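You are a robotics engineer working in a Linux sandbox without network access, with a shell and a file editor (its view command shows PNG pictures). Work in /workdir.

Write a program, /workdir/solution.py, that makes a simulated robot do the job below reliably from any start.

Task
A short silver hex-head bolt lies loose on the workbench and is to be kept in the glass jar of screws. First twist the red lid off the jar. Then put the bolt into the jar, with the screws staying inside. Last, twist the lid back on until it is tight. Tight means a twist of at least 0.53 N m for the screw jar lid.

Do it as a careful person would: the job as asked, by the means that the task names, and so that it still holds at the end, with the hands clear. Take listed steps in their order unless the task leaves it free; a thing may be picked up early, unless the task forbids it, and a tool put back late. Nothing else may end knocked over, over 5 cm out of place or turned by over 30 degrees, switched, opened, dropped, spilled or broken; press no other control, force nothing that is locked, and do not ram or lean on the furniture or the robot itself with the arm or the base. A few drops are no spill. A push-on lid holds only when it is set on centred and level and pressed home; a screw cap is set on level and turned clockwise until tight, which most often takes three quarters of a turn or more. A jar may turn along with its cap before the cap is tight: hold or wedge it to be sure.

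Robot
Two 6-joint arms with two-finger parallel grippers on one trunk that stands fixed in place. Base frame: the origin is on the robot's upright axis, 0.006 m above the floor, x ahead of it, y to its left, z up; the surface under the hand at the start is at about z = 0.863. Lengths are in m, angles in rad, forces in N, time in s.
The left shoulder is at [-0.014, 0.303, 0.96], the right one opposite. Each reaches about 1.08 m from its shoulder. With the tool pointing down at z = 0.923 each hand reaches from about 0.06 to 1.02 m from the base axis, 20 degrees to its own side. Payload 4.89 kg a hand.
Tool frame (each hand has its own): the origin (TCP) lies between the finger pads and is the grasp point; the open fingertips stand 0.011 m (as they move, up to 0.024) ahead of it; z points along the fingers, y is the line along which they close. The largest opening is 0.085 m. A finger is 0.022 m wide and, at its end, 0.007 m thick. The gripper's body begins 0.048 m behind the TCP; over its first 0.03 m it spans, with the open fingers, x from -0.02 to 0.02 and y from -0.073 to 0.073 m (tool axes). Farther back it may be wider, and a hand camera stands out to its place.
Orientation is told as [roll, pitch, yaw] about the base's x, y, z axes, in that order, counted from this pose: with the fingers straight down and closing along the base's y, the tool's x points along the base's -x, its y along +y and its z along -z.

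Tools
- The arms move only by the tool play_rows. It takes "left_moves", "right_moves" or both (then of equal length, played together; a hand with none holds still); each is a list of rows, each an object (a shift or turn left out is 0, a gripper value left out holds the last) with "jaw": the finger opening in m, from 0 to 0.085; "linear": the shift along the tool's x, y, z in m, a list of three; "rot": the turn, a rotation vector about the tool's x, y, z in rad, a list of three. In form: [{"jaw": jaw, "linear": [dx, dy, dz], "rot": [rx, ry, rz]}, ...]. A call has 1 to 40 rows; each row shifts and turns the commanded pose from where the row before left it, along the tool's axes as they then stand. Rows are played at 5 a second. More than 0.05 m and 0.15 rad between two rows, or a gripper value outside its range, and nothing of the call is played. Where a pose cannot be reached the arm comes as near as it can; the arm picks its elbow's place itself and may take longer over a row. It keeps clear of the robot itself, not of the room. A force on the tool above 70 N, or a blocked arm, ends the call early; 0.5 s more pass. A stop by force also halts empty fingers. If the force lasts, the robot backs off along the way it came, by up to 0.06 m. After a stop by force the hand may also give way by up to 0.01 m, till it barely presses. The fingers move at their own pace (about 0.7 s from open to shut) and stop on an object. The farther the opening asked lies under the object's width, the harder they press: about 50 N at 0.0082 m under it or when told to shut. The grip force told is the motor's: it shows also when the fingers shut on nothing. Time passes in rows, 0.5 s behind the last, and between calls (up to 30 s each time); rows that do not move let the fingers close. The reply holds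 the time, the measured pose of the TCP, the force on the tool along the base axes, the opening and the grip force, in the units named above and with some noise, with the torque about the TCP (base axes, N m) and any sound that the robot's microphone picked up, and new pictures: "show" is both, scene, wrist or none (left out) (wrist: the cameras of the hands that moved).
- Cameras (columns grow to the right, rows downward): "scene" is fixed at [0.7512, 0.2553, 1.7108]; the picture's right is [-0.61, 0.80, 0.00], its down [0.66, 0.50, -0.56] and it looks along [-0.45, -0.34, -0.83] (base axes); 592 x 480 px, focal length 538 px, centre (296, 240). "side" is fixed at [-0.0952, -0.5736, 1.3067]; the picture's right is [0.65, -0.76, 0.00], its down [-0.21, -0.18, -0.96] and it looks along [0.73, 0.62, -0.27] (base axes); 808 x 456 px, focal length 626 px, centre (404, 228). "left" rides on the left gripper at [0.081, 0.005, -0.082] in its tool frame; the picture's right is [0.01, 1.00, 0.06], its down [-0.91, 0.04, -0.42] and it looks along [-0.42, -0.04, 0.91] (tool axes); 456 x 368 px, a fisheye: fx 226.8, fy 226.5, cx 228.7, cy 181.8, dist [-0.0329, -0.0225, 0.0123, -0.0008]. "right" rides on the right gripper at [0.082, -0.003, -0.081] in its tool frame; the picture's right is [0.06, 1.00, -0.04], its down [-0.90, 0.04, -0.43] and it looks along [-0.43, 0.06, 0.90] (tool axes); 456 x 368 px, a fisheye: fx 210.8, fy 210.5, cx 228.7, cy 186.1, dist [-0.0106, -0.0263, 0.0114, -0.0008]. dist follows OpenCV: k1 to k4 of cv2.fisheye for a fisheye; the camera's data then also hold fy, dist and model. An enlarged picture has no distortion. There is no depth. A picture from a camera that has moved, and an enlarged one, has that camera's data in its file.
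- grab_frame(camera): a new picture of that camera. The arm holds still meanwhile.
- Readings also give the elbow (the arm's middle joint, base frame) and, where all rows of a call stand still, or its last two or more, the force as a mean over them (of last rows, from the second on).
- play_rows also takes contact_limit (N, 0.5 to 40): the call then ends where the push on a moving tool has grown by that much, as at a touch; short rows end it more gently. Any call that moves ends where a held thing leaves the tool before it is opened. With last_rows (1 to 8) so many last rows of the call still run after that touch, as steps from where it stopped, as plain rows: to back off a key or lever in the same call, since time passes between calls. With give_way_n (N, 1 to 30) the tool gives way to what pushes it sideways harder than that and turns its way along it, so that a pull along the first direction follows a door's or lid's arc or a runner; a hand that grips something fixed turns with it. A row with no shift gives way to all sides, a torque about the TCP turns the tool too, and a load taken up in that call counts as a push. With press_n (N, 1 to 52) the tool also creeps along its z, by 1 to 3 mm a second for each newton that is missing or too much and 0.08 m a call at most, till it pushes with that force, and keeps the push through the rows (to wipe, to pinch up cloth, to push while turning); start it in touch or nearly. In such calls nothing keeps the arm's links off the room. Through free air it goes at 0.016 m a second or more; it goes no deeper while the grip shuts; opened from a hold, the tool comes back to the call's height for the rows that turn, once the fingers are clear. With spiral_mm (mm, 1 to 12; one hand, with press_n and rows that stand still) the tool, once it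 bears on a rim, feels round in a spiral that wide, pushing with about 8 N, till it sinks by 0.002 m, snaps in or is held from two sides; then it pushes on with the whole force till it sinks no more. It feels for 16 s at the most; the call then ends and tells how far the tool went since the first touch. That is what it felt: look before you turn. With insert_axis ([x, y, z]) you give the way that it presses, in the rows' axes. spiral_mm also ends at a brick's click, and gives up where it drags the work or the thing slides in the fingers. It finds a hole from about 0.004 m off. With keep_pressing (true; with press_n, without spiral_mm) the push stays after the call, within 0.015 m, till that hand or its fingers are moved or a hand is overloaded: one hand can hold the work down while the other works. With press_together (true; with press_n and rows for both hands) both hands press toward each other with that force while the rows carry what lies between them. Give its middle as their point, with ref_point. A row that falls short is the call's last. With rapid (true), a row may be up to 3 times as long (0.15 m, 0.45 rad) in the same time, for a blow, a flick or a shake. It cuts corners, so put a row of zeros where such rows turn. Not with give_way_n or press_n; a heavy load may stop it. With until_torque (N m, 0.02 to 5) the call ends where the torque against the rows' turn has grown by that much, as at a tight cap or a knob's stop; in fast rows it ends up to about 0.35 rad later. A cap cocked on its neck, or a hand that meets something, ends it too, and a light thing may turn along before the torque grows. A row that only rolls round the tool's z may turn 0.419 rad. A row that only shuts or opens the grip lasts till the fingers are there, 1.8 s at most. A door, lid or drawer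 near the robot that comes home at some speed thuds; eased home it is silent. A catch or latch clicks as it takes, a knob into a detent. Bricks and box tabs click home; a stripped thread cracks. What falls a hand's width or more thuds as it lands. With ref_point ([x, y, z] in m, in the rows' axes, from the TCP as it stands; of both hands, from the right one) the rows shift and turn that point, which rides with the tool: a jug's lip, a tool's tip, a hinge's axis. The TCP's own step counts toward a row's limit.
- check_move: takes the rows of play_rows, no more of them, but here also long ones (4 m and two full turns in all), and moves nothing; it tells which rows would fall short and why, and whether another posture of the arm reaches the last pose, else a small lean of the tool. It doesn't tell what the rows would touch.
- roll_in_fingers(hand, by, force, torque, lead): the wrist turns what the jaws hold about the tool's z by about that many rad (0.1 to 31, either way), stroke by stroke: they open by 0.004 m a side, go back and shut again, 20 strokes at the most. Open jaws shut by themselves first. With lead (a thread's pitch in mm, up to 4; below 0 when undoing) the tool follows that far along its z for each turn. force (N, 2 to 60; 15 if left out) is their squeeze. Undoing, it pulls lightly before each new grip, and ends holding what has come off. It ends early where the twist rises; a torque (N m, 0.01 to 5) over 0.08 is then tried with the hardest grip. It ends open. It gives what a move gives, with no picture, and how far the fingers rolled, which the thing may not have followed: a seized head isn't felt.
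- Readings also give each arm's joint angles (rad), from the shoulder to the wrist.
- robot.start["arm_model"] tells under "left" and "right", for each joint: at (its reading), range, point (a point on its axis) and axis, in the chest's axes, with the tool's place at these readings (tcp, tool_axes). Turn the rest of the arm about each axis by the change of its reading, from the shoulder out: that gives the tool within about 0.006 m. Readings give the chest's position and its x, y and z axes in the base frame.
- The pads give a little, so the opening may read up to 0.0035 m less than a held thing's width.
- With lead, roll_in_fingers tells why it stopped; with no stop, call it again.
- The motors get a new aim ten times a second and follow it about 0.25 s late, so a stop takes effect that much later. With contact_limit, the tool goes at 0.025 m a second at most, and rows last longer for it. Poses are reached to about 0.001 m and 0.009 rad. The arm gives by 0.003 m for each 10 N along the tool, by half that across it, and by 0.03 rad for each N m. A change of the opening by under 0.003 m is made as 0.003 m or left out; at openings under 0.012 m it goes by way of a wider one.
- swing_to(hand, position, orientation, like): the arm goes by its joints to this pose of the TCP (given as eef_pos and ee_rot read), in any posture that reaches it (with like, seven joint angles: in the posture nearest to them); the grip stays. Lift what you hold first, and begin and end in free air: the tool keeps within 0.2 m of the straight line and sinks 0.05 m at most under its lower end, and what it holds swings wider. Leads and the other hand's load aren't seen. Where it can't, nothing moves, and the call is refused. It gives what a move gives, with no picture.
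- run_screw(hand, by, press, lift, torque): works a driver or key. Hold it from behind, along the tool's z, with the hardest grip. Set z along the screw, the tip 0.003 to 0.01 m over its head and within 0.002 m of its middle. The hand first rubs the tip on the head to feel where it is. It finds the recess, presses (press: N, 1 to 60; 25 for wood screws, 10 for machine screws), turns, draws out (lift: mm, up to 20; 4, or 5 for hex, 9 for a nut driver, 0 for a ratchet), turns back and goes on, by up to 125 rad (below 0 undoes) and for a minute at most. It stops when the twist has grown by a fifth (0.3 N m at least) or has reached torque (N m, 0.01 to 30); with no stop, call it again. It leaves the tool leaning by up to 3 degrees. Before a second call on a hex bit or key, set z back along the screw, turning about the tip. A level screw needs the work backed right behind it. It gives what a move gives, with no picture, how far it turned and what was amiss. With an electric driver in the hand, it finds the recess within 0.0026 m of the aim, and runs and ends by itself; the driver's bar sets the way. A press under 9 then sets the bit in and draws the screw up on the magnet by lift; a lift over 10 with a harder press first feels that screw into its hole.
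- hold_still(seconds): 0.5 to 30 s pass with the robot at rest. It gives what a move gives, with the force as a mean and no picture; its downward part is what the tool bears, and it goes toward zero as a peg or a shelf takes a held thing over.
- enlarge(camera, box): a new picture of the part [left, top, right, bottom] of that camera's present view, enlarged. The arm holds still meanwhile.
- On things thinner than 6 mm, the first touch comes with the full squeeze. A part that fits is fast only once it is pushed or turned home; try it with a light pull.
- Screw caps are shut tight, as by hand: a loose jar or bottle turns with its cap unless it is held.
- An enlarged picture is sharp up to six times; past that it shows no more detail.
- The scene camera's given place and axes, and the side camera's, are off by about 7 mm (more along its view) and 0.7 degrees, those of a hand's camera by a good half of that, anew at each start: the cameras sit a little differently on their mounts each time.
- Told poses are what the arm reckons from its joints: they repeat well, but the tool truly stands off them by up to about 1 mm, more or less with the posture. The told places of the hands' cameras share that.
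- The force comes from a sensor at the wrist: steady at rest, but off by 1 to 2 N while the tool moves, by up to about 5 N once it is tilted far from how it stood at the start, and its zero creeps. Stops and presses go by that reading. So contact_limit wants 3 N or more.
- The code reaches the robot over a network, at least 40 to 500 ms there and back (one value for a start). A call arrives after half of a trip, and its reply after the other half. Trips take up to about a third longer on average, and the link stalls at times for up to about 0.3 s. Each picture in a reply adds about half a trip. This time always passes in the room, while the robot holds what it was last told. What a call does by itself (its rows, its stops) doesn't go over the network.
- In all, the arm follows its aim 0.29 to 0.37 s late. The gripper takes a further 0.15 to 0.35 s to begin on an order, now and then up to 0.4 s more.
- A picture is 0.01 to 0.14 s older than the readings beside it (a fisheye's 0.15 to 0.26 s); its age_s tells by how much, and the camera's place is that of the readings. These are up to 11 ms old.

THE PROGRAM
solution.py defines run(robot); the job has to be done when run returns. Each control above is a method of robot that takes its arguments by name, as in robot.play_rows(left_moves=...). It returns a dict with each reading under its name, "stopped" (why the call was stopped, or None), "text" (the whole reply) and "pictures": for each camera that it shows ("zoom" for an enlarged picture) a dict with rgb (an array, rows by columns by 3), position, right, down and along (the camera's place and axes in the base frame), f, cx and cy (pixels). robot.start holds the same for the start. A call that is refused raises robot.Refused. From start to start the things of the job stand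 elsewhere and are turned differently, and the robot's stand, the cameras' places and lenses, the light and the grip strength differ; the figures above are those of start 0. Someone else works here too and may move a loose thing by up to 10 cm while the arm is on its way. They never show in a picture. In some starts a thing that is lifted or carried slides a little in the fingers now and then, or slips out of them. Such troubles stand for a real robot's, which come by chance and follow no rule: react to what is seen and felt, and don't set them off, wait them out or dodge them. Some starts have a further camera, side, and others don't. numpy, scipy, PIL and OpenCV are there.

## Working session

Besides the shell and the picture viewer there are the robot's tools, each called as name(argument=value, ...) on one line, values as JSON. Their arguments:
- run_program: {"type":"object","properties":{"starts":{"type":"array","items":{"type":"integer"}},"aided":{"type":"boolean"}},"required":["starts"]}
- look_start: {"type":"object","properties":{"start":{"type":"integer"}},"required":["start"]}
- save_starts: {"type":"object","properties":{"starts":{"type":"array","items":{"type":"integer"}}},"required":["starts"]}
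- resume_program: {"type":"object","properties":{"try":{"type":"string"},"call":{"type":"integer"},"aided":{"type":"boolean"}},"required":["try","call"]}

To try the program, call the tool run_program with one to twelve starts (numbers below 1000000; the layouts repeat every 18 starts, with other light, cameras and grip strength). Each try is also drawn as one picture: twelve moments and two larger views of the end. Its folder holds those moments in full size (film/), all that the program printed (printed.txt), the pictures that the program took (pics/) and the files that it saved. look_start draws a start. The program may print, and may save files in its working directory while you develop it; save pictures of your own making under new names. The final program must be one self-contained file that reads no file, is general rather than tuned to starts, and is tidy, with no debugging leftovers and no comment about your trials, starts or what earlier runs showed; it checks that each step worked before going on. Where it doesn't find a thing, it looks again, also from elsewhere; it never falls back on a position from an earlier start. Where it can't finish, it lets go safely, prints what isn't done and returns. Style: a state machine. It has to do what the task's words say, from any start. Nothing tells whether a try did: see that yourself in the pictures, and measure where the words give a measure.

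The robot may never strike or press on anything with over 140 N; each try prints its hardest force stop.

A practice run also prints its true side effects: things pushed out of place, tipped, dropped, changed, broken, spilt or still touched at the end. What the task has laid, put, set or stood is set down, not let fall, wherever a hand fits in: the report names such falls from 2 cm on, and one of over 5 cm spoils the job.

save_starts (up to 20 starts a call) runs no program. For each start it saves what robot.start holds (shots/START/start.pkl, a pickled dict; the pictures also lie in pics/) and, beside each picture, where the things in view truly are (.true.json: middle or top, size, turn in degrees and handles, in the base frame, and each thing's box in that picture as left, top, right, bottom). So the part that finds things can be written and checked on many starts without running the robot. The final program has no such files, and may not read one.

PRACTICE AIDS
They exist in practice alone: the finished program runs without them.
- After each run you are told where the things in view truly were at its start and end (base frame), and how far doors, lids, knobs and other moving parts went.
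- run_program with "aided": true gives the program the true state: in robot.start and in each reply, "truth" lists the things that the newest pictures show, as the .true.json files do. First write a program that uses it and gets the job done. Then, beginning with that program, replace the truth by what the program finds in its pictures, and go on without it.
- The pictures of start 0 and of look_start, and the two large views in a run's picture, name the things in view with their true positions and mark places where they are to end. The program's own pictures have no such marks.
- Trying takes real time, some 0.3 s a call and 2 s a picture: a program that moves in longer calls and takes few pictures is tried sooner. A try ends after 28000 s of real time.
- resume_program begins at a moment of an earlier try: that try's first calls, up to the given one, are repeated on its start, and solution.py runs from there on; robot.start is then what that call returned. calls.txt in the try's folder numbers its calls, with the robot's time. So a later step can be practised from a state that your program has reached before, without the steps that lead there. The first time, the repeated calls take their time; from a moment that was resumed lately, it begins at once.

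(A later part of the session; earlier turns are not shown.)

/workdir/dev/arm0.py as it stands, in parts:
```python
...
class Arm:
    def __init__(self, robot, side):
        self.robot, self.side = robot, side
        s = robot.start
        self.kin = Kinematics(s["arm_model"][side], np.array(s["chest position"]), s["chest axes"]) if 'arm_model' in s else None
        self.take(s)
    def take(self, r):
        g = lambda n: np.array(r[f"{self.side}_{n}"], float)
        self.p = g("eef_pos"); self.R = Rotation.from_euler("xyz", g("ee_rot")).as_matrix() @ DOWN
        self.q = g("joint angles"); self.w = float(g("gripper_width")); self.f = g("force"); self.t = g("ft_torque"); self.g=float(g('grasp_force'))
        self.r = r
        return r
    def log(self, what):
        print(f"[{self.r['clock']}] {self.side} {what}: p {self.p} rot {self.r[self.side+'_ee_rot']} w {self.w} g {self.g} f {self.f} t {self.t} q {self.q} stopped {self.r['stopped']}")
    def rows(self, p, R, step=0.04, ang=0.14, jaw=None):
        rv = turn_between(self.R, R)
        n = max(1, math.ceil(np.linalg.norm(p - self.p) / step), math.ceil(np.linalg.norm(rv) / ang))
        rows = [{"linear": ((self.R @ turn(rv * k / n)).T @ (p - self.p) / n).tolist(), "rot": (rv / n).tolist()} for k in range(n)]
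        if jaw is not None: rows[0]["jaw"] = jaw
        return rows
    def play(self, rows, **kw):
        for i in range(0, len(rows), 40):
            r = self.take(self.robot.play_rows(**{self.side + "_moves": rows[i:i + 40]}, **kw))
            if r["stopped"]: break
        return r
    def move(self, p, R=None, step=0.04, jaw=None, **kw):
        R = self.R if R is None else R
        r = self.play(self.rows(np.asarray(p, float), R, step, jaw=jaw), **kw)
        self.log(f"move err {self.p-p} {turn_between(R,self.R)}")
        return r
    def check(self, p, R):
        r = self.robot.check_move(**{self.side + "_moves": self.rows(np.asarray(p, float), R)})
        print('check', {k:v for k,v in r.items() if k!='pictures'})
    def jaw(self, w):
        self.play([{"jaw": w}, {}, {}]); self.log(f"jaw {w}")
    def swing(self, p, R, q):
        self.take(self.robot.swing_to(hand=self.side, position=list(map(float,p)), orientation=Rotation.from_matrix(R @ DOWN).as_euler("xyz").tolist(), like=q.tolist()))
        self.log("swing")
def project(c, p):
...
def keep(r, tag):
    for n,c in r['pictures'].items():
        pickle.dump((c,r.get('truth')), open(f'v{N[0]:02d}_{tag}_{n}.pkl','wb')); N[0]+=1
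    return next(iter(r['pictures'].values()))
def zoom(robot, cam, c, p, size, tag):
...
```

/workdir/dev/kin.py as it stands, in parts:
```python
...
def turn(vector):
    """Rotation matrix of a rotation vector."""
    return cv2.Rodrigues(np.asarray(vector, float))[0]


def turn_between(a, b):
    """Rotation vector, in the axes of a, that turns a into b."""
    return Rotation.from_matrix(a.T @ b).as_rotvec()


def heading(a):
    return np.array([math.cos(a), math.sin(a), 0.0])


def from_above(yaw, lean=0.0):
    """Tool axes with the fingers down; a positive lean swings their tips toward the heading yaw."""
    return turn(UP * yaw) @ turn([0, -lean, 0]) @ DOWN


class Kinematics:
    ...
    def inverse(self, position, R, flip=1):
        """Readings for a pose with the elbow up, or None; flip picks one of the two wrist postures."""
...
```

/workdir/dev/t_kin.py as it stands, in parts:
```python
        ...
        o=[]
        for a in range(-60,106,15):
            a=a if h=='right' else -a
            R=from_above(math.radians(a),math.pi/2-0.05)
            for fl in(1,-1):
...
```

View /workdir/runs/002_start0/film.png

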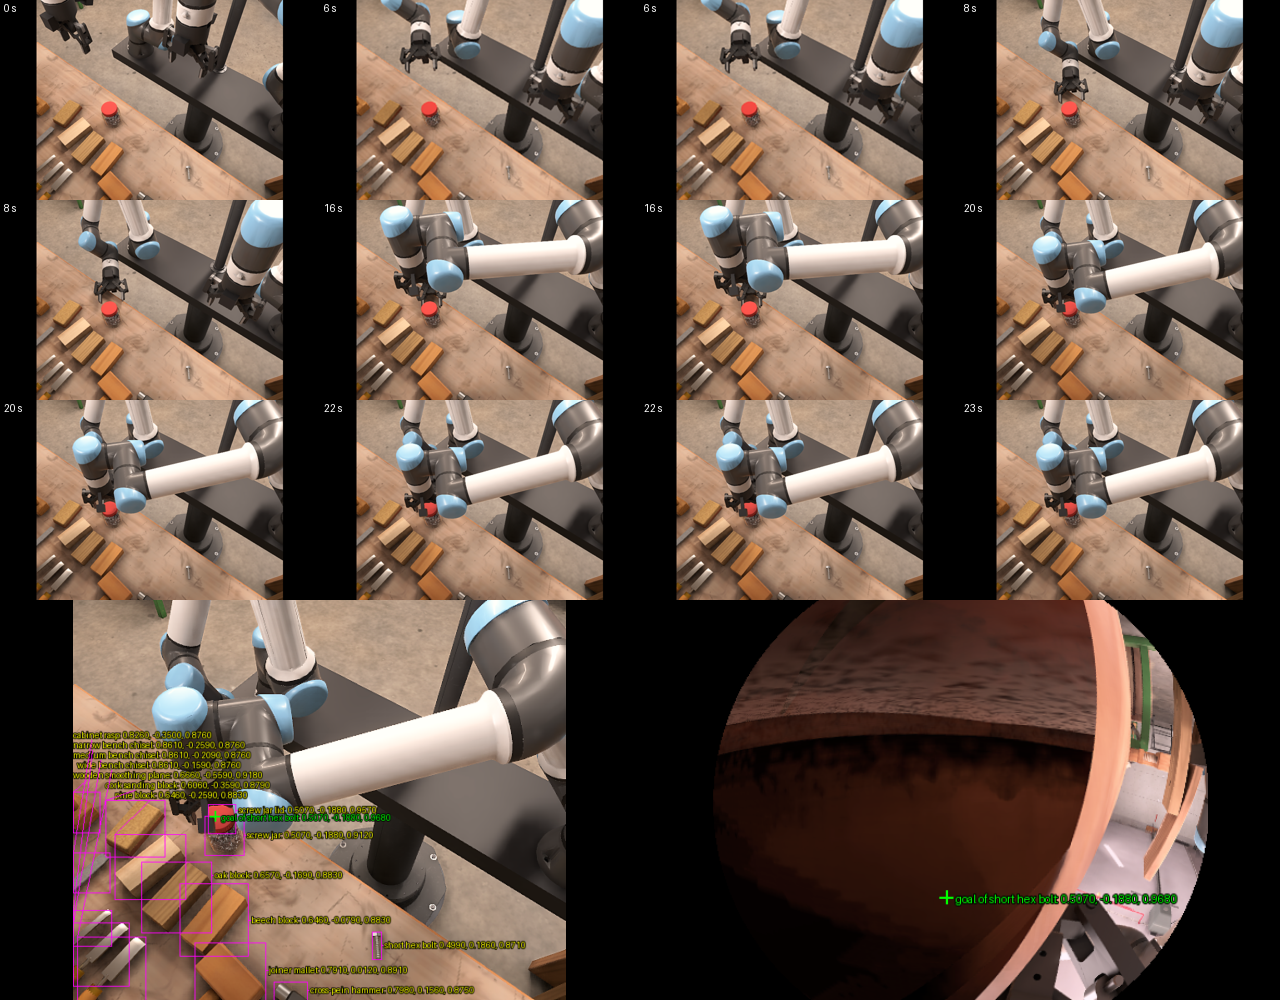

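```bash
cd /workdir; cat > mont.py <<'E'
import sys
from PIL import Image, ImageDraw
out='/workdir/pics/m.png'; cols=int(sys.argv[1]); h=int(sys.argv[2]); fs=sys.argv[3:]
ims=[Image.open(f).convert('RGB') for f in fs]
ims=[i.resize((int(i.width*h/i.height),h),Image.LANCZOS) for i in ims]
rows=[list(zip(ims,fs))[i:i+cols] for i in range(0,len(ims),cols)]
W=Image.new('RGB',(max(sum(i.width for i,_ in r) for r in rows),h*len(rows)))
for y,r in enumerate(rows):
    x=0
    for i,f in r:
        ImageDraw.Draw(i).text((3,3),f[-28:],fill=(255,255,0),stroke_width=1,stroke_fill=(0,0,0)); W.paste(i,(x,y*h)); x+=i.width
W.save(out)
E
cd runs/002_start0/pics; python3 /workdir/mont.py 2 456 001_zoom.png 002_zoom.png 015_zoom.png 009_zoom.png
cd /workdir/dev; sed -i 's/R=from_above(math.radians(a),math.pi\/2-0.05)/R=from_above(math.radians(a)+math.pi,-math.pi\/2+0.05)/; s/range(-60,106,15)/range(-15,91,15)/' t_kin.py; python3 t_kin.py | grep -A2 -E '^(1|7|8|12|13) '
```

```text
1 [ 0.42 -0.25  0.93] top elbow {'left': 0.94, 'right': 2.02}
    right -15:e2.5,w-2.4,r0.1 0:e2.7,w-1.8,r0.0 15:e2.8,w-1.1,r-0.0 30:e2.8,w-0.4,r-0.1 45:e2.6,w-0.1,r-1.4 60:e2.7,w0.2,r0.2 75:e2.5,w0.4,r0.1 90:e2.3,w0.6,r0.1
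    left 0:e1.2,w-2.8,r0.1 -15:e1.4,w-2.5,r0.1 -30:e1.6,w-2.1,r0.0 -45:e1.7,w-1.7,r0.0 -60:e1.8,w-1.4,r-0.0 -75:e1.8,w-1.0,r-0.0 -90:e1.7,w-0.6,r-0.1
--
7 [0.61 0.1  0.92] top elbow {'left': 1.4, 'right': 0.96}
    right -15:e1.3,w-2.7,r0.1 0:e1.5,w-2.4,r0.1 15:e1.7,w-2.0,r0.0 30:e1.8,w-1.6,r0.0 45:e1.8,w-1.3,r-0.0 60:e1.8,w-0.9,r-0.0 75:e1.6,w-0.5,r-0.1 90:e1.4,w-0.2,r-0.2
8 [ 0.4  -0.14  0.92] top elbow {'left': 1.36, 'right': 1.96}
    right -15:e2.3,w-2.7,r0.1 0:e2.5,w-2.3,r0.0 15:e2.6,w-1.8,r0.0 30:e2.7,w-1.2,r-0.0 45:e2.7,w-0.6,r-0.1 60:e2.6,w-0.2,r-0.2 75:e2.7,w0.1,r0.6 90:e2.4,w0.3,r0.2
9 [ 0.59 -0.14  0.91] top elbow {'left': 0.89, 'right': 1.55}
--
12 [ 0.48 -0.3   0.91] top elbow {'left': 0.44, 'right': 1.97}
    right -15:e2.6,w-2.0,r0.0 0:e2.7,w-1.5,r-0.0 15:e2.7,w-0.8,r-0.0 30:e2.7,w-0.4,r-0.1 45:e2.4,w-0.1,r-1.1 60:e2.5,w0.2,r0.2 75:e2.3,w0.4,r0.1 90:e2.1,w0.6,r0.1
    left 0:e0.8,w-2.7,r0.1 -15:e1.1,w-2.4,r0.1 -30:e1.4,w-2.1,r0.0 -45:e1.5,w-1.7,r0.0 -60:e1.5,w-1.3,r-0.0 -75:e1.5,w-1.0,r-0.0 -90:e1.3,w-0.6,r-0.1
13 [ 0.62 -0.34  0.92] top elbow {'left': None, 'right': 1.64}
    right -15:e2.3,w-1.9,r0.0 0:e2.4,w-1.4,r-0.0 15:e2.4,w-0.9,r-0.0 30:e2.3,w-0.5,r-0.1 45:e2.1,w-0.2,r-0.2 60:e2.2,w0.1,r0.7 75:e1.9,w0.3,r0.2 90:e1.6,w0.5,r0.1
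    left -15:e0.7,w-2.3,r0.0 -30:e1.0,w-1.9,r0.0 -45:e1.1,w-1.6,r0.0 -60:e1.1,w-1.2,r-0.0 -75:e1.0,w-0.9,r-0.0 -90:e0.7,w-0.6,r-0.1
```

View /workdir/pics/m.png

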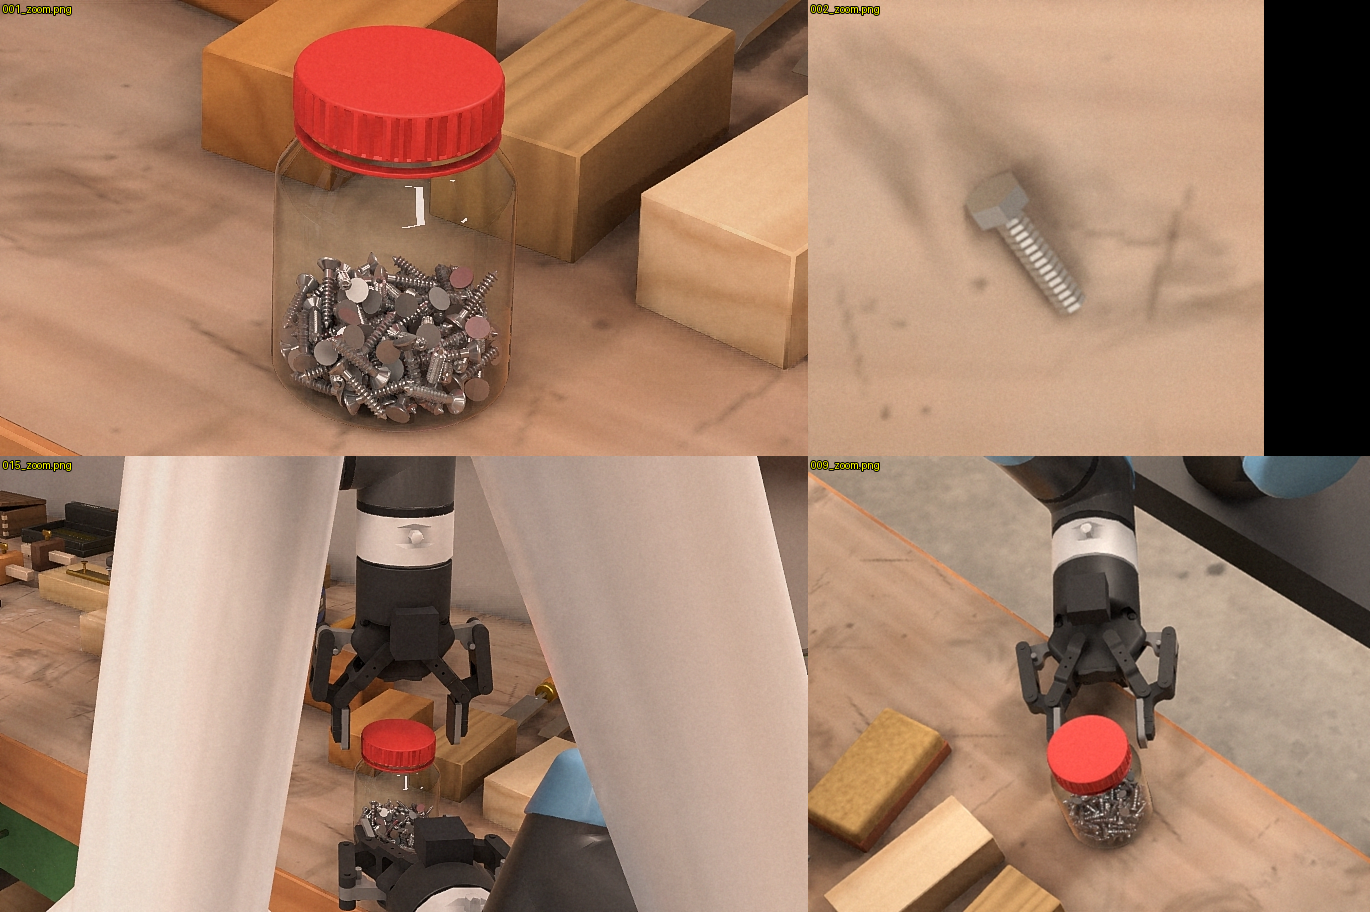

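```bash
cd /workdir/dev && sed -i "s/print('check', {k:v for k,v in r.items() if k!='pictures'})/print('check', r['text'])/; s/^        print('zoom', cam, box.*/        pass/" arm0.py && cat > e1.py <<'E'
def run(robot):
    T = {t['name']: t for t in robot.start['truth']}
    L, R = Arm(robot, 'left'), Arm(robot, 'right')
    P = robot.start['pictures']
    jar = np.array(T['screw jar']['centre']); z0 = T['screw jar']['foot_top_z'][0]
    bolt = np.array(T['short hex bolt']['centre'])
    L.move([0.4,0.2,1.2])
    h=math.radians(20)
    Rh = from_above(h+math.pi, -math.pi / 2 + 0.06)
    g = np.array([*jar[:2], z0 + 0.04])
    pre = g - 0.06 * heading(h)
    q = R.kin.inverse(pre + [0, 0, 0.2], Rh, -1); print(q)
    R.swing(pre + [0, 0, 0.2], Rh, q)
    R.check(pre,Rh)
    R.move(pre, Rh, show='wrist'); keep(R.r,'pre')
    R.move(g, Rh, step=0.01, contact_limit=8)
    R.jaw(0.06)
    keep(robot.grab_frame(camera='right'),'held')
    zoom(robot, 'scene', P['scene'], g-0.1*Rh[:,2], 0.2, 'holder')
    top = np.array([*jar[:2], z0 + 0.102])
    RL = from_above(math.radians(-100))
    L.move(top + [0, 0, 0.12], RL, show='wrist'); keep(L.r,'over')
    RL = from_above(math.radians(-200))
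    L.move(top + [0, 0, 0.08], RL)
    L.check(top + [0, 0, 0.0], RL)
    L.move(top + [0, 0, 0.006], RL, contact_limit=8, jaw=0.075, show='wrist'); keep(L.r,'at')
    zoom(robot, 'side', P['side'], top+[0,0,0.03], 0.15, 'both')
    print(robot.check_move(left_moves=[{'rot':[0,0,-0.15]}]*38)['text'])
    L.jaw(0.05)
    def tr(r):
        print('   ',[(t['name'],t['centre'],t.get('yaw'),t.get('tilt'),t.get('foot_top_z')) for t in r['truth'] if 'jar' in t['name'] or 'bolt' in t['name']], r['right_force'], r['right_ft_torque'],{k:v for k,v in r.items() if k not in robot.start and k!='truth'})
    for i in range(14):
        L.play([{'rot':[0,0,-0.025 if i<4 else -0.12]}]*2+[{},{}], show='wrist' if i%3==1 else 'none'); L.log('turn'); tr(L.r)
    zoom(robot, 'side', P['side'], top+[0,0,0.03], 0.15, 'both')
    L.move(L.p+[0,0,0.01],contact_limit=5); tr(L.r)
E
cat kin.py arm0.py e1.py > ../solution.py
```

```text
(no output)
```

run_program(starts=[0], aided=true)

```text
start 0: the program ran to its end; ended at 50 s after 31 calls; force stops 0; side effects: screw jar is still touched; screw jar/cap is still touched; picture: runs/003_start0/film.png
truly, at the start (base frame, m): screw jar middle [0.507, -0.188, 0.912], turned -164.0 degrees; short hex bolt middle [0.499, 0.186, 0.871], turned 39.0 degrees; screw jar lid middle [0.507, -0.188, 0.957], turned -164.0 degrees; cordless screwdriver bit middle [0.73, -0.43, 1.028], turned to -0.0 degrees (shut 0.0, open 360.0); pine block middle [0.646, -0.259, 0.883], turned -6.0 degrees; cork sanding block middle [0.606, -0.359, 0.879], turned 10.0 degrees; oak block middle [0.657, -0.169, 0.883], turned 2.0 degrees; beech block middle [0.646, -0.079, 0.883], turned 4.0 degrees
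truly, at the end (base frame, m): screw jar middle [0.507, -0.188, 0.913], turned -164.0 degrees; short hex bolt middle [0.499, 0.186, 0.871], turned 39.0 degrees; screw jar lid middle [0.508, -0.188, 0.96], turned -16.0 degrees; oak block middle [0.657, -0.169, 0.883], turned 2.0 degrees; pine block middle [0.646, -0.259, 0.883], turned -6.0 degrees; beech block middle [0.646, -0.079, 0.883], turned 4.0 degrees; cork sanding block middle [0.606, -0.359, 0.879], turned 10.0 degrees; joiner bench bit drawer middle [0.63, -0.042, 0.677], slid to 0.0 (shut 0.0, open 0.336); joiner mallet middle [0.791, 0.012, 0.891], turned 175.0 degrees; cordless screwdriver bit middle [0.73, -0.43, 1.028], turned to -0.0 degrees (shut 0.0, open 360.0); wide bench chisel middle [0.861, -0.159, 0.876], turned 3.0 degrees; medium bench chisel middle [0.861, -0.209, 0.876], turned 0.0 degrees; wooden smoothing plane middle [0.666, -0.559, 0.918], turned 95.0 degrees; narrow bench chisel middle [0.861, -0.259, 0.876], turned -3.0 degrees; cabinet rasp middle [0.826, -0.35, 0.876], turned 2.0 degrees; cross-pein hammer middle [0.798, 0.156, 0.875], turned -177.0 degrees
truly, parts that move: cordless screwdriver bit turns from 0 (shut) to 360 (open) degrees: -0 at the start, -0 to -0 on the way, -0 at the end; joiner bench bit drawer slides from 0 (shut) to 336 (open) mm: 0 at the start, 0 to 0 on the way, 0 at the end; joiner bench fixings drawer slides from 0 (shut) to 336 (open) mm: 0 at the start, 0 to 0 on the way, 0 at the end; steel nail slides from 0 (shut) to 21 (open) mm: 0 at the start, 0 to 0 on the way, 0 at the end
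0.     1.129  1.792  1.58  -0.609] stopped None
    [('screw jar', [0.507, -0.188, 0.913], -164.0, 1, [0.863, 0.962]), ('short hex bolt', [0.499, 0.186, 0.871], 39.0, 0, [0.863, 0.879]), ('screw jar lid', [0.508, -0.188, 0.959], -43.0, 1, [0.951, 0.967])] [2.3, 1.3, 0.0] [0.0, -0.03, 0.22] {'left_mean force': [0.73, -2.14, 4.46], 'right_mean force': [2.46, 1.32, -0.28], "left joints allow a turn about the tool's z of": [2.443, -3.665]}
[47.3] left turn: p [ 0.5075 -0.1882  0.9731] rot [0.012, 0.002, -1.135] w 0.0611 g 48.8 f [ 0.2 -0.3  6.2] t [ 0.04 -0.35  0.01] q [ 0.761  0.656  0.     1.124  1.785  1.583 -0.372] stopped None
    [('screw jar', [0.507, -0.188, 0.913], -164.0, 1, [0.863, 0.962]), ('short hex bolt', [0.499, 0.186, 0.871], 39.0, 0, [0.863, 0.879]), ('screw jar lid', [0.508, -0.188, 0.959], -30.0, 1, [0.951, 0.968])] [0.7, 0.6, 2.0] [0.07, 0.06, 0.19] {'left_mean force': [0.37, -1.08, 5.42], 'right_mean force': [2.55, 1.61, 0.37], "left joints allow a turn about the tool's z of": [2.618, -3.316]}
[48.8] left turn: p [ 0.5075 -0.188   0.9732] rot [0.014, 0.002, -0.892] w 0.0611 g 48.1 f [ 0.3 -1.3  5.9] t [ 0.22 -0.09 -0.03] q [ 0.763  0.66   0.     1.119  1.777  1.585 -0.129] stopped None
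    [('screw jar', [0.507, -0.188, 0.913], -164.0, 1, [0.863, 0.963]), ('short hex bolt', [0.499, 0.186, 0.871], 39.0, 0, [0.863, 0.879]), ('screw jar lid', [0.508, -0.188, 0.959], -16.0, 1, [0.951, 0.968])] [2.2, 1.5, 1.5] [-0.13, -0.09, 0.19] {'left_mean force': [0.27, -1.03, 5.82], 'right_mean force': [1.84, 1.46, 1.15], "left joints allow a turn about the tool's z of": [2.793, -3.142]}
[50.4] left move err [ 0.0001  0.     -0.0099] [ 0.002  0.    -0.   ]: p [ 0.5076 -0.188   0.9733] rot [0.012, 0.002, -0.892] w 0.0611 g 48.2 f [ 0.7 -0.9  0. ] t [ 0.08  0.01 -0.01] q [ 0.761  0.658  0.     1.119  1.777  1.583 -0.129] stopped stopped in row 1 (left hand): the force on the tool changed by as much as was asked; the commanded pose now lies on the row's line, as far along as the tool got
    [('screw jar', [0.507, -0.188, 0.913], -164.0, 1, [0.863, 0.963]), ('short hex bolt', [0.499, 0.186, 0.871], 39.0, 0, [0.863, 0.879]), ('screw jar lid', [0.508, -0.188, 0.96], -16.0, 1, [0.951, 0.968])] [1.7, -0.3, -1.2] [0.02, -0.29, 0.18] {"left joints allow a turn about the tool's z of": [2.793, -3.142], 'stopped in row 1 (left hand)': "the force on the tool changed by as much as was asked; the commanded pose now lies on the row's line, as far along as the tool got"}
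```

```bash
cd /workdir/runs/003_start0; sed -E "s/ q \[[^]]*\]//; s/\('short hex[^)]*\), //; s/, \"left joints.*//; s/screw jar//g; s/stopped None//; s/\{'left_mean.*//" printed.txt | cut -c1-260; cd pics; python3 /workdir/mont.py 4 400 0{0[1-9],1*,3*}_*.png 2>&1 | tail -1; ls *.png | tr '\n' ' '
```

```text
[1.5] left move err [ 0.0001 -0.0003  0.    ] [0.004 0.    0.   ]: p [0.4001 0.1997 1.2   ] rot [-0.004, 0.0, 0.0] w 0.0853 g 0.0 f [ 0.6 -0.7  0.1] t [0.11 0.08 0.  ] 
[-0.0326 -0.5162  0.      2.3774  0.2258 -1.1904 -0.024 ]
[5.5] right swing: p [ 0.45   -0.2084  1.1032] rot [0.063, 1.511, -2.724] w 0.0853 g 0.1 f [ 2.7 -0.2 -1.4] t [-0.01 -0.23  0.14] 
check every row is in reach
[7.6] right move err [-0.0008  0.0009  0.0003] [-0.0034  0.0003  0.0034]: p [ 0.4498 -0.2076  0.9033] rot [-0.053, 1.511, -2.849] w 0.0853 g 0.1 f [ 2.   0.4 -1.4] t [ 0.01 -0.23  0.02] 
[10.2] right move err [-0.0229 -0.0077 -0.0006] [-0.0064 -0.0047  0.0037]: p [ 0.4841 -0.1957  0.9024] rot [-0.051, 1.506, -2.85] w 0.0853 g 0.0 f [ 3.2  0.  -1.1] t [-0.02 -0.17  0.14] stopped stopped in row 6 (right hand): the force on the tool changed by as
[12.1] right jaw 0.06: p [ 0.4837 -0.1967  0.9022] rot [-0.04, 1.506, -2.838] w 0.0673 g 34.2 f [ 2.7 -1.2 -1.6] t [ 0.02 -0.25  0.24] 
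[16.7] left move err [ 0.0004  0.0013 -0.0012] [ 0.003   0.003  -0.0023]: p [ 0.5074 -0.1867  1.0838] rot [-0.003, 0.003, -1.743] w 0.0853 g 0.1 f [0.2 0.2 0. ] t [-0.03  0.01  0.  ] 
[20.9] left move err [-0.0004 -0.0007 -0.0009] [-0.002   0.002  -0.0005]: p [ 0.5066 -0.1887  1.0441] rot [0.002, 0.002, 2.793] w 0.0853 g 0.1 f [ 0.4 -0.1 -0.1] t [0.02 0.06 0.01] 
check every row is in reach
[24.9] left move err [-0.0001  0.0007 -0.0002] [-0.002   0.002  -0.0005]: p [ 0.5069 -0.1873  0.9708] rot [0.002, 0.002, 2.793] w 0.0753 g 0.0 f [ 0.6 -0.3  0.1] t [0.05 0.09 0.  ] 
every row is in reach
[27.1] left jaw 0.05: p [ 0.5067 -0.1882  0.9713] rot [0.0, -0.007, 2.792] w 0.0611 g 47.9 f [-1.4 -1.8  0.9] t [-0.1   0.1  -0.01] 
[28.6] left turn: p [ 0.5066 -0.1882  0.9714] rot [-0.002, -0.005, 2.84] w 0.0611 g 48.2 f [-2.  -1.7  1.2] t [-0.19  0.21 -0.1 ] 
    [('', [0.507, -0.188, 0.912], -164.0, 0, [0.863, 0.961]), (' lid', [0.507, -0.188, 0.957], -161.0, 0, [0.95, 0.965])] [3.4, 1.4, -1.7] [-0.01, -0.18, 0.25] 
[30.1] left turn: p [ 0.5066 -0.1882  0.9714] rot [-0.002, -0.004, 2.887] w 0.0611 g 48.2 f [-2.2 -1.7  1.3] t [-0.16  0.3  -0.08] 
    [('', [0.507, -0.188, 0.912], -164.0, 0, [0.863, 0.961]), (' lid', [0.507, -0.188, 0.957], -159.0, 0, [0.95, 0.965])] [2.5, 0.9, -1.9] [-0.09, 0.01, 0.13] 
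[31.8] left turn: p [ 0.5067 -0.1882  0.9714] rot [-0.002, -0.004, 2.936] w 0.0611 g 47.9 f [-1.6 -2.1  0.4] t [-0.17  0.26 -0.1 ] 
    [('', [0.507, -0.188, 0.912], -164.0, 0, [0.863, 0.961]), (' lid', [0.507, -0.188, 0.957], -156.0, 0, [0.95, 0.965])] [2.5, 1.4, -1.7] [0.07, -0.34, 0.18] 
[33.3] left turn: p [ 0.5067 -0.1882  0.9714] rot [0.0, -0.003, 2.985] w 0.0611 g 48.5 f [-1.5 -2.5  0.1] t [-0.17  0.24 -0.11] 
    [('', [0.507, -0.188, 0.912], -164.0, 0, [0.863, 0.961]), (' lid', [0.507, -0.188, 0.957], -153.0, 0, [0.95, 0.965])] [3.5, 1.8, -1.3] [-0.01, -0.22, 0.31] 
[34.8] left turn: p [ 0.5067 -0.1882  0.9716] rot [0.002, -0.002, -3.052] w 0.0611 g 48.3 f [-1.8 -2.3  0.3] t [-0.08  0.15  0.03] 
    [('', [0.507, -0.188, 0.912], -164.0, 0, [0.863, 0.961]), (' lid', [0.507, -0.188, 0.958], -139.0, 0, [0.95, 0.965])] [3.6, 1.7, -1.8] [-0.09, -0.26, 0.12] 
[36.4] left turn: p [ 0.5071 -0.1883  0.9718] rot [0.002, -0.004, -2.812] w 0.0611 g 47.9 f [-0.7 -2.   1.4] t [-0.17  0.06 -0.01] 
    [('', [0.507, -0.188, 0.912], -164.0, 0, [0.863, 0.961]), (' lid', [0.507, -0.188, 0.958], -125.0, 0, [0.95, 0.965])] [4.2, 1.8, -1.7] [-0.16, -0.07, 0.15] 
[37.9] left turn: p [ 0.5068 -0.1881  0.9718] rot [0.003, 0.0, -2.573] w 0.0611 g 47.9 f [-2.  -1.2  2.8] t [-0.25  0.22  0.02] 
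    [('', [0.507, -0.188, 0.912], -164.0, 0, [0.863, 0.961]), (' lid', [0.507, -0.188, 0.958], -111.0, 0, [0.95, 0.965])] [-0.6, 1.1, 2.5] [-0.24, 0.48, -0.15] 
[39.5] left turn: p [ 0.5071 -0.1886  0.9722] rot [0.002, 0.0, -2.334] w 0.0611 g 47.9 f [-0.4 -1.   2.7] t [-0.16  0.02  0.  ] 
    [('', [0.507, -0.188, 0.912], -164.0, 0, [0.863, 0.962]), (' lid', [0.508, -0.189, 0.958], -98.0, 0, [0.95, 0.966])] [2.0, -0.3, -1.0] [-0.09, -0.08, 0.16] 
[41.1] left turn: p [ 0.5071 -0.1884  0.9724] rot [0.005, -0.003, -2.091] w 0.0611 g 48.1 f [-1.2 -0.5  4.1] t [-0.09 -0.06 -0.01] 
    [('', [0.507, -0.188, 0.912], -164.0, 0, [0.863, 0.962]), (' lid', [0.508, -0.188, 0.958], -84.0, 0, [0.951, 0.966])] [2.6, -0.1, -1.2] [0.01, -0.1, 0.27] 
[42.6] left turn: p [ 0.5071 -0.1884  0.9726] rot [0.006, -0.002, -1.847] w 0.0611 g 48.0 f [ 0.6 -1.1  3.6] t [0.04 0.03 0.  ] 
    [('', [0.507, -0.188, 0.913], -164.0, 0, [0.863, 0.962]), (' lid', [0.508, -0.188, 0.959], -70.0, 1, [0.951, 0.966])] [0.8, -0.1, -0.2] [-0.02, -0.18, 0.23] 
[44.1] left turn: p [ 0.507  -0.1883  0.9727] rot [0.012, -0.002, -1.609] w 0.0611 g 48.2 f [ 1.9 -2.1  2.1] t [-0.26 -0.25  0.  ] 
    [('', [0.507, -0.188, 0.913], -164.0, 1, [0.863, 0.962]), (' lid', [0.508, -0.188, 0.959], -57.0, 1, [0.951, 0.967])] [2.2, 1.3, -0.9] [0.06, -0.08, 0.21] 
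[45.8] left turn: p [ 0.5073 -0.1884  0.9729] rot [0.012, -0.002, -1.37] w 0.0611 g 48.5 f [ 0.5 -1.7  5.3] t [ 0.07 -0.38 -0.01] 
    [('', [0.507, -0.188, 0.913], -164.0, 1, [0.863, 0.962]), (' lid', [0.508, -0.188, 0.959], -43.0, 1, [0.951, 0.967])] [2.3, 1.3, 0.0] [0.0, -0.03, 0.22] 
[47.3] left turn: p [ 0.5075 -0.1882  0.9731] rot [0.012, 0.002, -1.135] w 0.0611 g 48.8 f [ 0.2 -0.3  6.2] t [ 0.04 -0.35  0.01] 
    [('', [0.507, -0.188, 0.913], -164.0, 1, [0.863, 0.962]), (' lid', [0.508, -0.188, 0.959], -30.0, 1, [0.951, 0.968])] [0.7, 0.6, 2.0] [0.07, 0.06, 0.19] 
[48.8] left turn: p [ 0.5075 -0.188   0.9732] rot [0.014, 0.002, -0.892] w 0.0611 g 48.1 f [ 0.3 -1.3  5.9] t [ 0.22 -0.09 -0.03] 
    [('', [0.507, -0.188, 0.913], -164.0, 1, [0.863, 0.963]), (' lid', [0.508, -0.188, 0.959], -16.0, 1, [0.951, 0.968])] [2.2, 1.5, 1.5] [-0.13, -0.09, 0.19] 
[50.4] left move err [ 0.0001  0.     -0.0099] [ 0.002  0.    -0.   ]: p [ 0.5076 -0.188   0.9733] rot [0.012, 0.002, -0.892] w 0.0611 g 48.2 f [ 0.7 -0.9  0. ] t [ 0.08  0.01 -0.01] stopped stopped in row 1 (left hand): the force on the tool changed by as muc
    [('', [0.507, -0.188, 0.913], -164.0, 1, [0.863, 0.963]), (' lid', [0.508, -0.188, 0.96], -16.0, 1, [0.951, 0.968])] [1.7, -0.3, -1.2] [0.02, -0.29, 0.18] {"left joints allow a turn about the tool's z of": [2.793, -3.142], 'stopped in row 1 (left hand)': "
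000_left.png 000_right.png 000_scene.png 000_side.png 005_right.png 009_right.png 010_zoom.png 011_left.png 015_left.png 016_zoom.png 021_left.png 025_left.png 028_left.png 032_left.png 036_left.png 037_zoom.png 
```

View /workdir/pics/m.png

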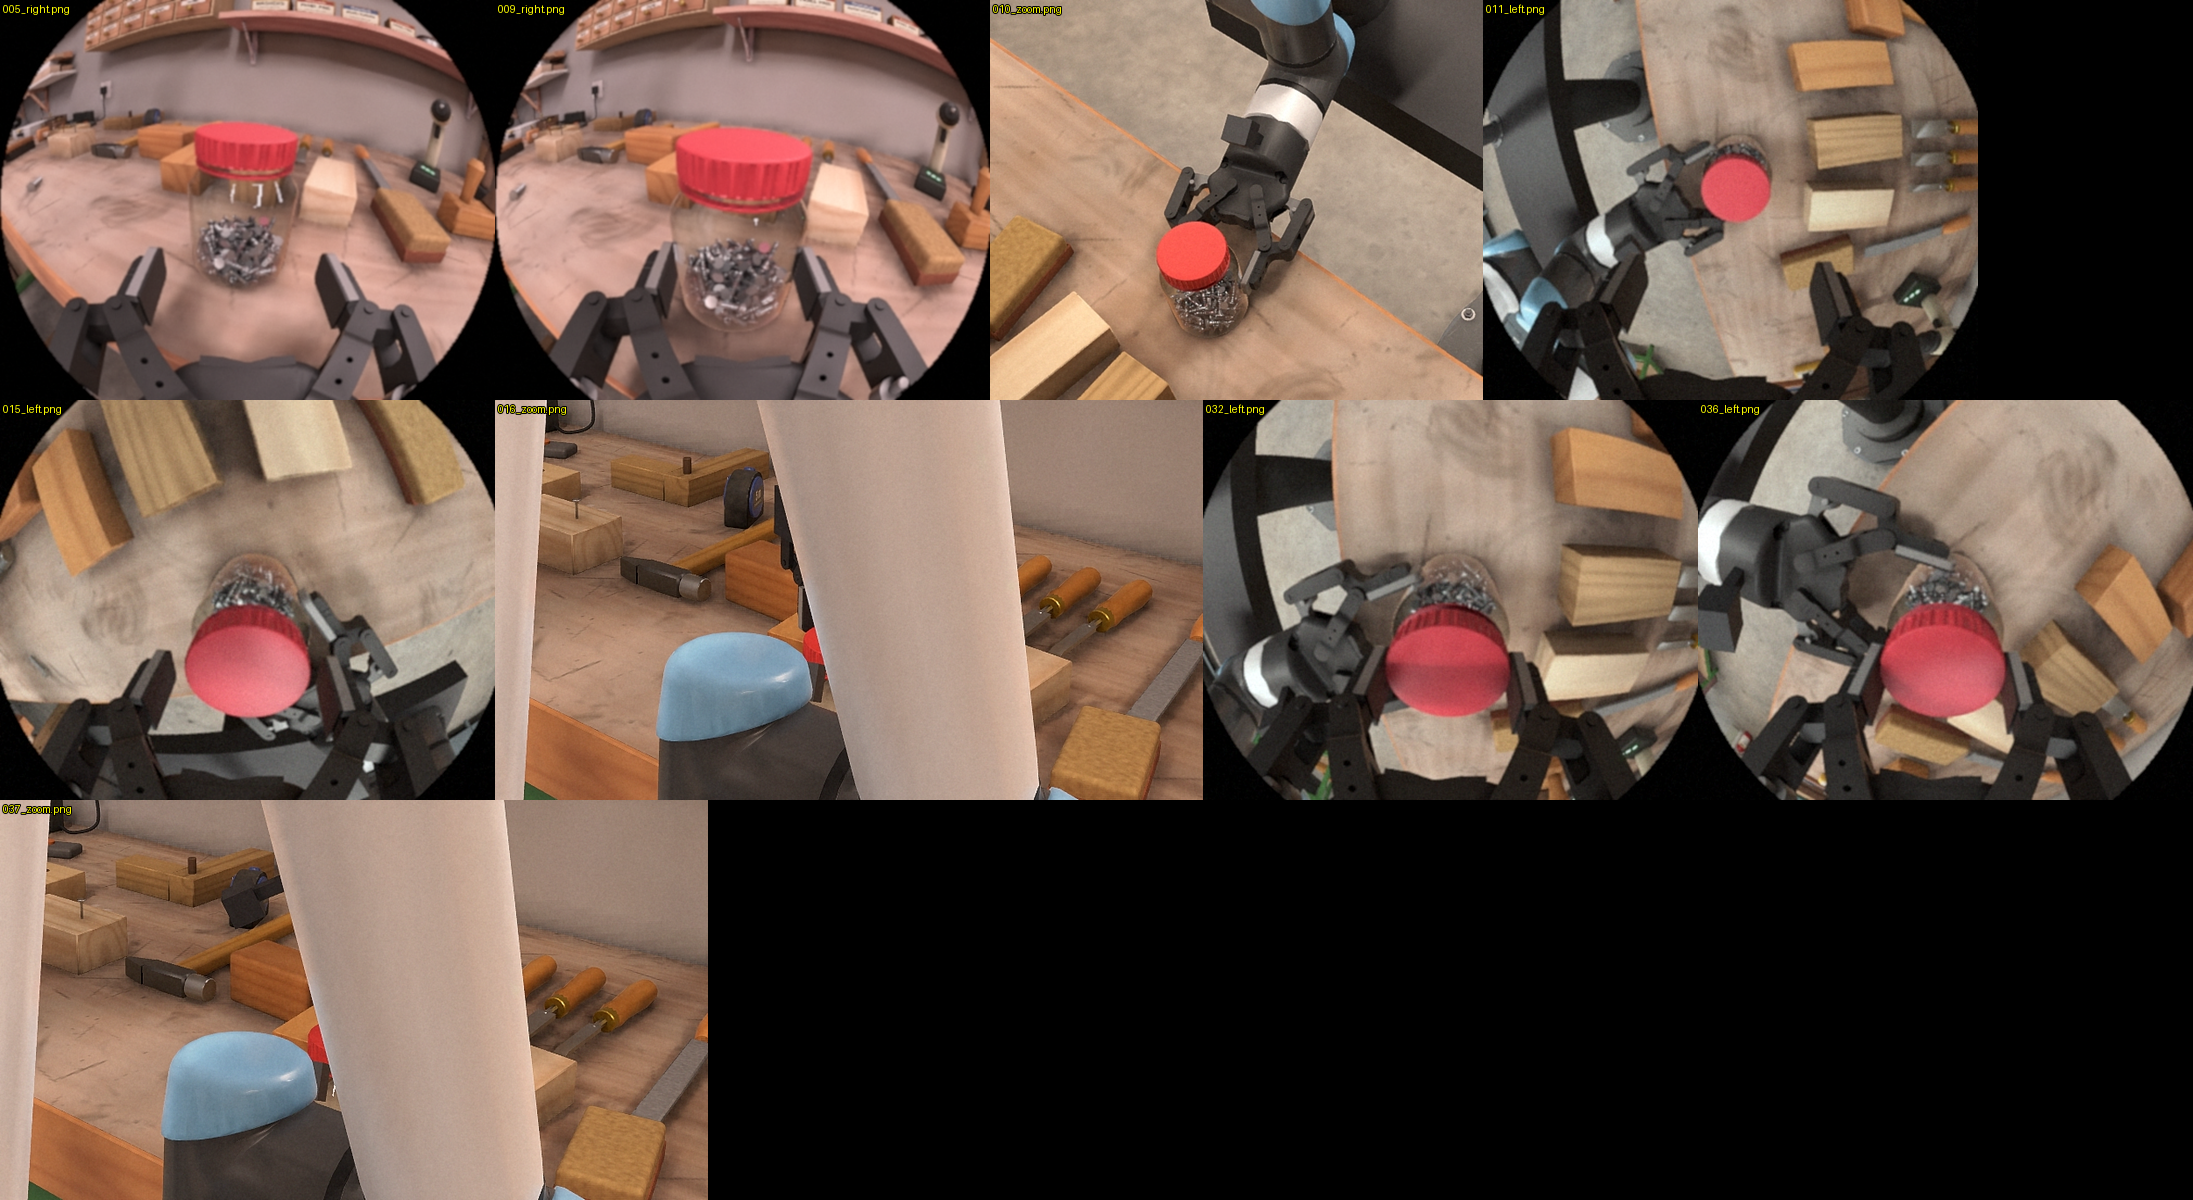

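```bash
cd /workdir/dev && python3 - <<'E'
import pickle,numpy as np
np.set_printoptions(precision=3,suppress=True)
A=[]
for i in range(18):
    s=pickle.load(open(f'../shots/{i}/start.pkl','rb'))
    for h in('left','right'):
        c=s['pictures'][h]; A.append([*((c['position']-s[h+'_eef_pos'])*[-1,1,-1]),*(c['along']*[-1,1,-1]),c['f']])
A=np.array(A);print(A.min(0),A.max(0))
E
python3 - <<'E'
s=open('/workdir/dev/arm0.py').read()
s=s.replace('''        self.take(s)
''','''        self.take(s); self.sync()
    def sync(self):
        self.ap, self.aR = self.p.copy(), self.R.copy()
''')
s=s.replace("rv = turn_between(self.R, R)","rv = turn_between(self.aR, R)").replace("p - self.p)","p - self.ap)").replace("(self.R @ turn(rv","(self.aR @ turn(rv").replace("R = self.R if","R = self.aR if")
s=s.replace('''            if r["stopped"]: break
''','''            for row in rows[i:i+40]:
                self.ap = self.ap + self.aR @ row.get('linear',np.zeros(3)); self.aR = self.aR @ turn(row.get('rot',np.zeros(3)))
            if r["stopped"] or 'press_n' in kw: self.sync(); break
''').replace('self.log("swing")','self.log("swing"); self.ap,self.aR=np.array(p),R')
s=s.replace(''' q {self.q} stopped {self.r['stopped']}")''',''' mf {self.r.get(self.side+'_mean force')} {(self.r['stopped'] or '')[:90]}", {k:v for k,v in self.r.items() if k not in self.robot.start and k!='truth' and 'mean' not in k and 'allow' not in k and 'stopped' not in k})''')
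s=s.replace('''move err {self.p-p} {turn_between(R,self.R)}''','''move err {(1000*(self.p-p)).round(1)}''')
s+='''
def tr(r):
    print('     ',[(t['name'][-4:],t['centre'],t.get('yaw'),t.get('tilt'),t.get('foot_top_z')) for t in r['truth'] if 'jar' in t['name'] or 'bolt' in t['name']])
'''
open('/workdir/dev/arm0.py','w').write(s)
E
cat > e1.py <<'E'
def run(robot):
    T = {t['name']: t for t in robot.start['truth']}
    L, R = Arm(robot, 'left'), Arm(robot, 'right')
    P = robot.start['pictures']
    jar = np.array(T['screw jar']['centre']); z0 = T['screw jar']['foot_top_z'][0]
    bolt = np.array(T['short hex bolt']['centre'])
    L.move([0.4,0.2,1.2])
    for lim in (3,5):
        for s in(-1,1): L.move(L.ap+[0,0,s*0.08],contact_limit=lim)
    h=math.radians(20)
    Rh = from_above(h+math.pi, -math.pi / 2 + 0.06)
    g = np.array([*jar[:2], z0 + 0.045])
    pre = g - 0.06 * heading(h)
    q = R.kin.inverse(pre + [0, 0, 0.2], Rh, -1); print(q)
    R.swing(pre + [0, 0, 0.2], Rh, q)
    for lim in (8,12):
        for s in(1,-1): R.move(R.ap+s*0.08*heading(h),step=0.01,contact_limit=lim)
    R.move(pre, Rh)
    R.move(g, Rh, step=0.01, contact_limit=20)
    R.jaw(0.05)
    keep(robot.grab_frame(camera='right'),'held')
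    top = np.array([*jar[:2], z0 + 0.102])
    L.move(top + [0, 0, 0.12], from_above(math.radians(-100)))
    RL = from_above(math.radians(-210))
    L.move(top + [0, 0, 0.08], RL)
    L.move(top + [0, 0, 0.006], RL, contact_limit=8, jaw=0.075)
    print(robot.check_move(left_moves=[{'rot':[0,0,-0.15]}]*39)['text'])
    L.jaw(0.05)
    keep(robot.grab_frame(camera='right'),'grip')
    for i in range(12):
        L.play([{'rot':[0,0,-0.12],'linear':[0,0,-0.003*0.12/6.283]}]*4+[{},{},{}]); L.log('turn'); tr(L.r)
        if i in(4,7): zoom(robot, 'scene', P['scene'], top+[0,0,0.03], 0.15, 'both')
    keep(robot.grab_frame(camera='right'),'turned')
    L.move(L.ap+[0,0,0.02],contact_limit=8); tr(L.r)
    keep(robot.grab_frame(camera='right'),'lift')
E
cat kin.py arm0.py e1.py > ../solution.py
```

```text
[  0.074  -0.006  -0.085  -0.497  -0.067   0.865 198.1  ] [  0.086   0.005  -0.077  -0.356   0.067   0.934 242.5  ]
```

run_program(starts=[0], aided=true)

```text
start 0: the program ran to its end; ended at 85 s after 37 calls; force stops 0; side effects: screw jar is still touched; screw jar/cap is still touched; picture: runs/004_start0/film.png
truly, at the start (base frame, m): screw jar middle [0.507, -0.188, 0.912], turned -164.0 degrees; short hex bolt middle [0.499, 0.186, 0.871], turned 39.0 degrees; screw jar lid middle [0.507, -0.188, 0.957], turned -164.0 degrees; cordless screwdriver bit middle [0.73, -0.43, 1.028], turned to -0.0 degrees (shut 0.0, open 360.0); pine block middle [0.646, -0.259, 0.883], turned -6.0 degrees; cork sanding block middle [0.606, -0.359, 0.879], turned 10.0 degrees; oak block middle [0.657, -0.169, 0.883], turned 2.0 degrees; beech block middle [0.646, -0.079, 0.883], turned 4.0 degrees
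truly, at the end (base frame, m): screw jar middle [0.507, -0.188, 0.912], turned -164.0 degrees; short hex bolt middle [0.499, 0.186, 0.871], turned 39.0 degrees; screw jar lid middle [0.508, -0.188, 0.981], turned 167.0 degrees; pine block middle [0.646, -0.259, 0.883], turned -6.0 degrees; oak block middle [0.657, -0.169, 0.883], turned 2.0 degrees; beech block middle [0.646, -0.079, 0.883], turned 4.0 degrees; cork sanding block middle [0.606, -0.359, 0.879], turned 10.0 degrees; joiner bench bit drawer middle [0.63, -0.042, 0.677], slid to 0.0 (shut 0.0, open 0.336); joiner mallet middle [0.791, 0.012, 0.891], turned 175.0 degrees; cordless screwdriver bit middle [0.73, -0.43, 1.028], turned to -0.0 degrees (shut 0.0, open 360.0); joiner bench fixings drawer middle [0.63, -0.491, 0.677], slid to 0.0 (shut 0.0, open 0.336); wide bench chisel middle [0.861, -0.159, 0.876], turned 3.0 degrees; wooden smoothing plane middle [0.666, -0.559, 0.918], turned 95.0 degrees; medium bench chisel middle [0.861, -0.209, 0.876], turned 0.0 degrees; narrow bench chisel middle [0.861, -0.259, 0.876], turned -3.0 degrees; cabinet rasp middle [0.826, -0.35, 0.876], turned 2.0 degrees
truly, parts that move: cordless screwdriver bit turns from 0 (shut) to 360 (open) degrees: -0 at the start, -0 to -0 on the way, -0 at the end; joiner bench bit drawer slides from 0 (shut) to 336 (open) mm: 0 at the start, 0 to 0 on the way, 0 at the end; joiner bench fixings drawer slides from 0 (shut) to 336 (open) mm: 0 at the start, 0 to 0 on the way, 0 at the end; steel nail slides from 0 (shut) to 21 (open) mm: 0 at the start, 0 to 0 on the way, 0 at the end
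9, 0.186, 0.871], 39.0, 0, [0.863, 0.879]), (' lid', [0.507, -0.188, 0.959], 2.0, 0, [0.952, 0.967])]
[72.0] left turn: p [ 0.5068 -0.1885  0.9742] rot [0.003, 0.002, -0.299] w 0.0605 g 45.5 f [-3.2  0.1  0.4] t [ 0.06  0.13 -0.02] mf [-2.83, -0.29, 0.4]  {}
      [(' jar', [0.507, -0.189, 0.912], -164.0, 0, [0.863, 0.962]), ('bolt', [0.499, 0.186, 0.871], 39.0, 0, [0.863, 0.879]), (' lid', [0.507, -0.188, 0.96], 30.0, 0, [0.952, 0.967])]
[74.1] left turn: p [ 0.5067 -0.1882  0.9745] rot [0.005, 0.002, 0.183] w 0.0605 g 45.7 f [-2.  -1.3  0.4] t [ 0.12  0.12 -0.02] mf [-2.24, -1.08, 0.1]  {}
      [(' jar', [0.507, -0.188, 0.912], -164.0, 0, [0.863, 0.962]), ('bolt', [0.499, 0.186, 0.871], 39.0, 0, [0.863, 0.879]), (' lid', [0.507, -0.188, 0.96], 57.0, 0, [0.952, 0.967])]
[76.5] left turn: p [ 0.5071 -0.1885  0.975 ] rot [0.008, 0.003, 0.658] w 0.0605 g 45.7 f [-3.5  0.   0.5] t [ 0.13  0.14 -0.01] mf [-3.49, -0.21, 0.08]  {}
      [(' jar', [0.507, -0.188, 0.912], -164.0, 0, [0.863, 0.962]), ('bolt', [0.499, 0.186, 0.871], 39.0, 0, [0.863, 0.879]), (' lid', [0.507, -0.188, 0.96], 85.0, 0, [0.952, 0.968])]
[78.6] left turn: p [ 0.5073 -0.1886  0.9754] rot [0.005, 0.002, 1.139] w 0.0605 g 45.6 f [-1.6  0.2 -0.7] t [ 0.06  0.06 -0.01] mf [-1.4, 0.09, -0.51]  {}
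      [(' jar', [0.507, -0.188, 0.912], -164.0, 0, [0.863, 0.961]), ('bolt', [0.499, 0.186, 0.871], 39.0, 0, [0.863, 0.879]), (' lid', [0.507, -0.188, 0.961], 112.0, 0, [0.953, 0.968])]
[80.7] left turn: p [ 0.5071 -0.1885  0.9754] rot [0.002, -0.002, 1.613] w 0.0605 g 46.1 f [ 0.3 -0.2 -0.4] t [ 0.03  0.05 -0.02] mf [-0.2, -0.14, -0.36]  {}
      [(' jar', [0.507, -0.188, 0.912], -164.0, 0, [0.863, 0.961]), ('bolt', [0.499, 0.186, 0.871], 39.0, 0, [0.863, 0.879]), (' lid', [0.507, -0.188, 0.961], 139.0, 1, [0.953, 0.968])]
[82.9] left turn: p [ 0.5068 -0.1882  0.9755] rot [0.003, -0.002, 2.096] w 0.0605 g 45.8 f [ 0.2 -0.6 -0.3] t [0.04 0.05 0.  ] mf [0.29, -0.14, -0.22]  {}
      [(' jar', [0.507, -0.188, 0.912], -164.0, 0, [0.863, 0.961]), ('bolt', [0.499, 0.186, 0.871], 39.0, 0, [0.863, 0.879]), (' lid', [0.507, -0.188, 0.961], 167.0, 0, [0.953, 0.969])]
[84.7] left move err [ 0.9 -0.6  2.5]: p [ 0.5079 -0.1886  0.9963] rot [0.003, -0.002, 2.096] w 0.0605 g 45.7 f [ 0.4 -0.2  0. ] t [ 0.04  0.04 -0.01] mf None  {}
      [(' jar', [0.507, -0.188, 0.912], -164.0, 0, [0.863, 0.961]), ('bolt', [0.499, 0.186, 0.871], 39.0, 0, [0.863, 0.879]), (' lid', [0.508, -0.188, 0.982], 167.0, 0, [0.974, 0.989])]
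```

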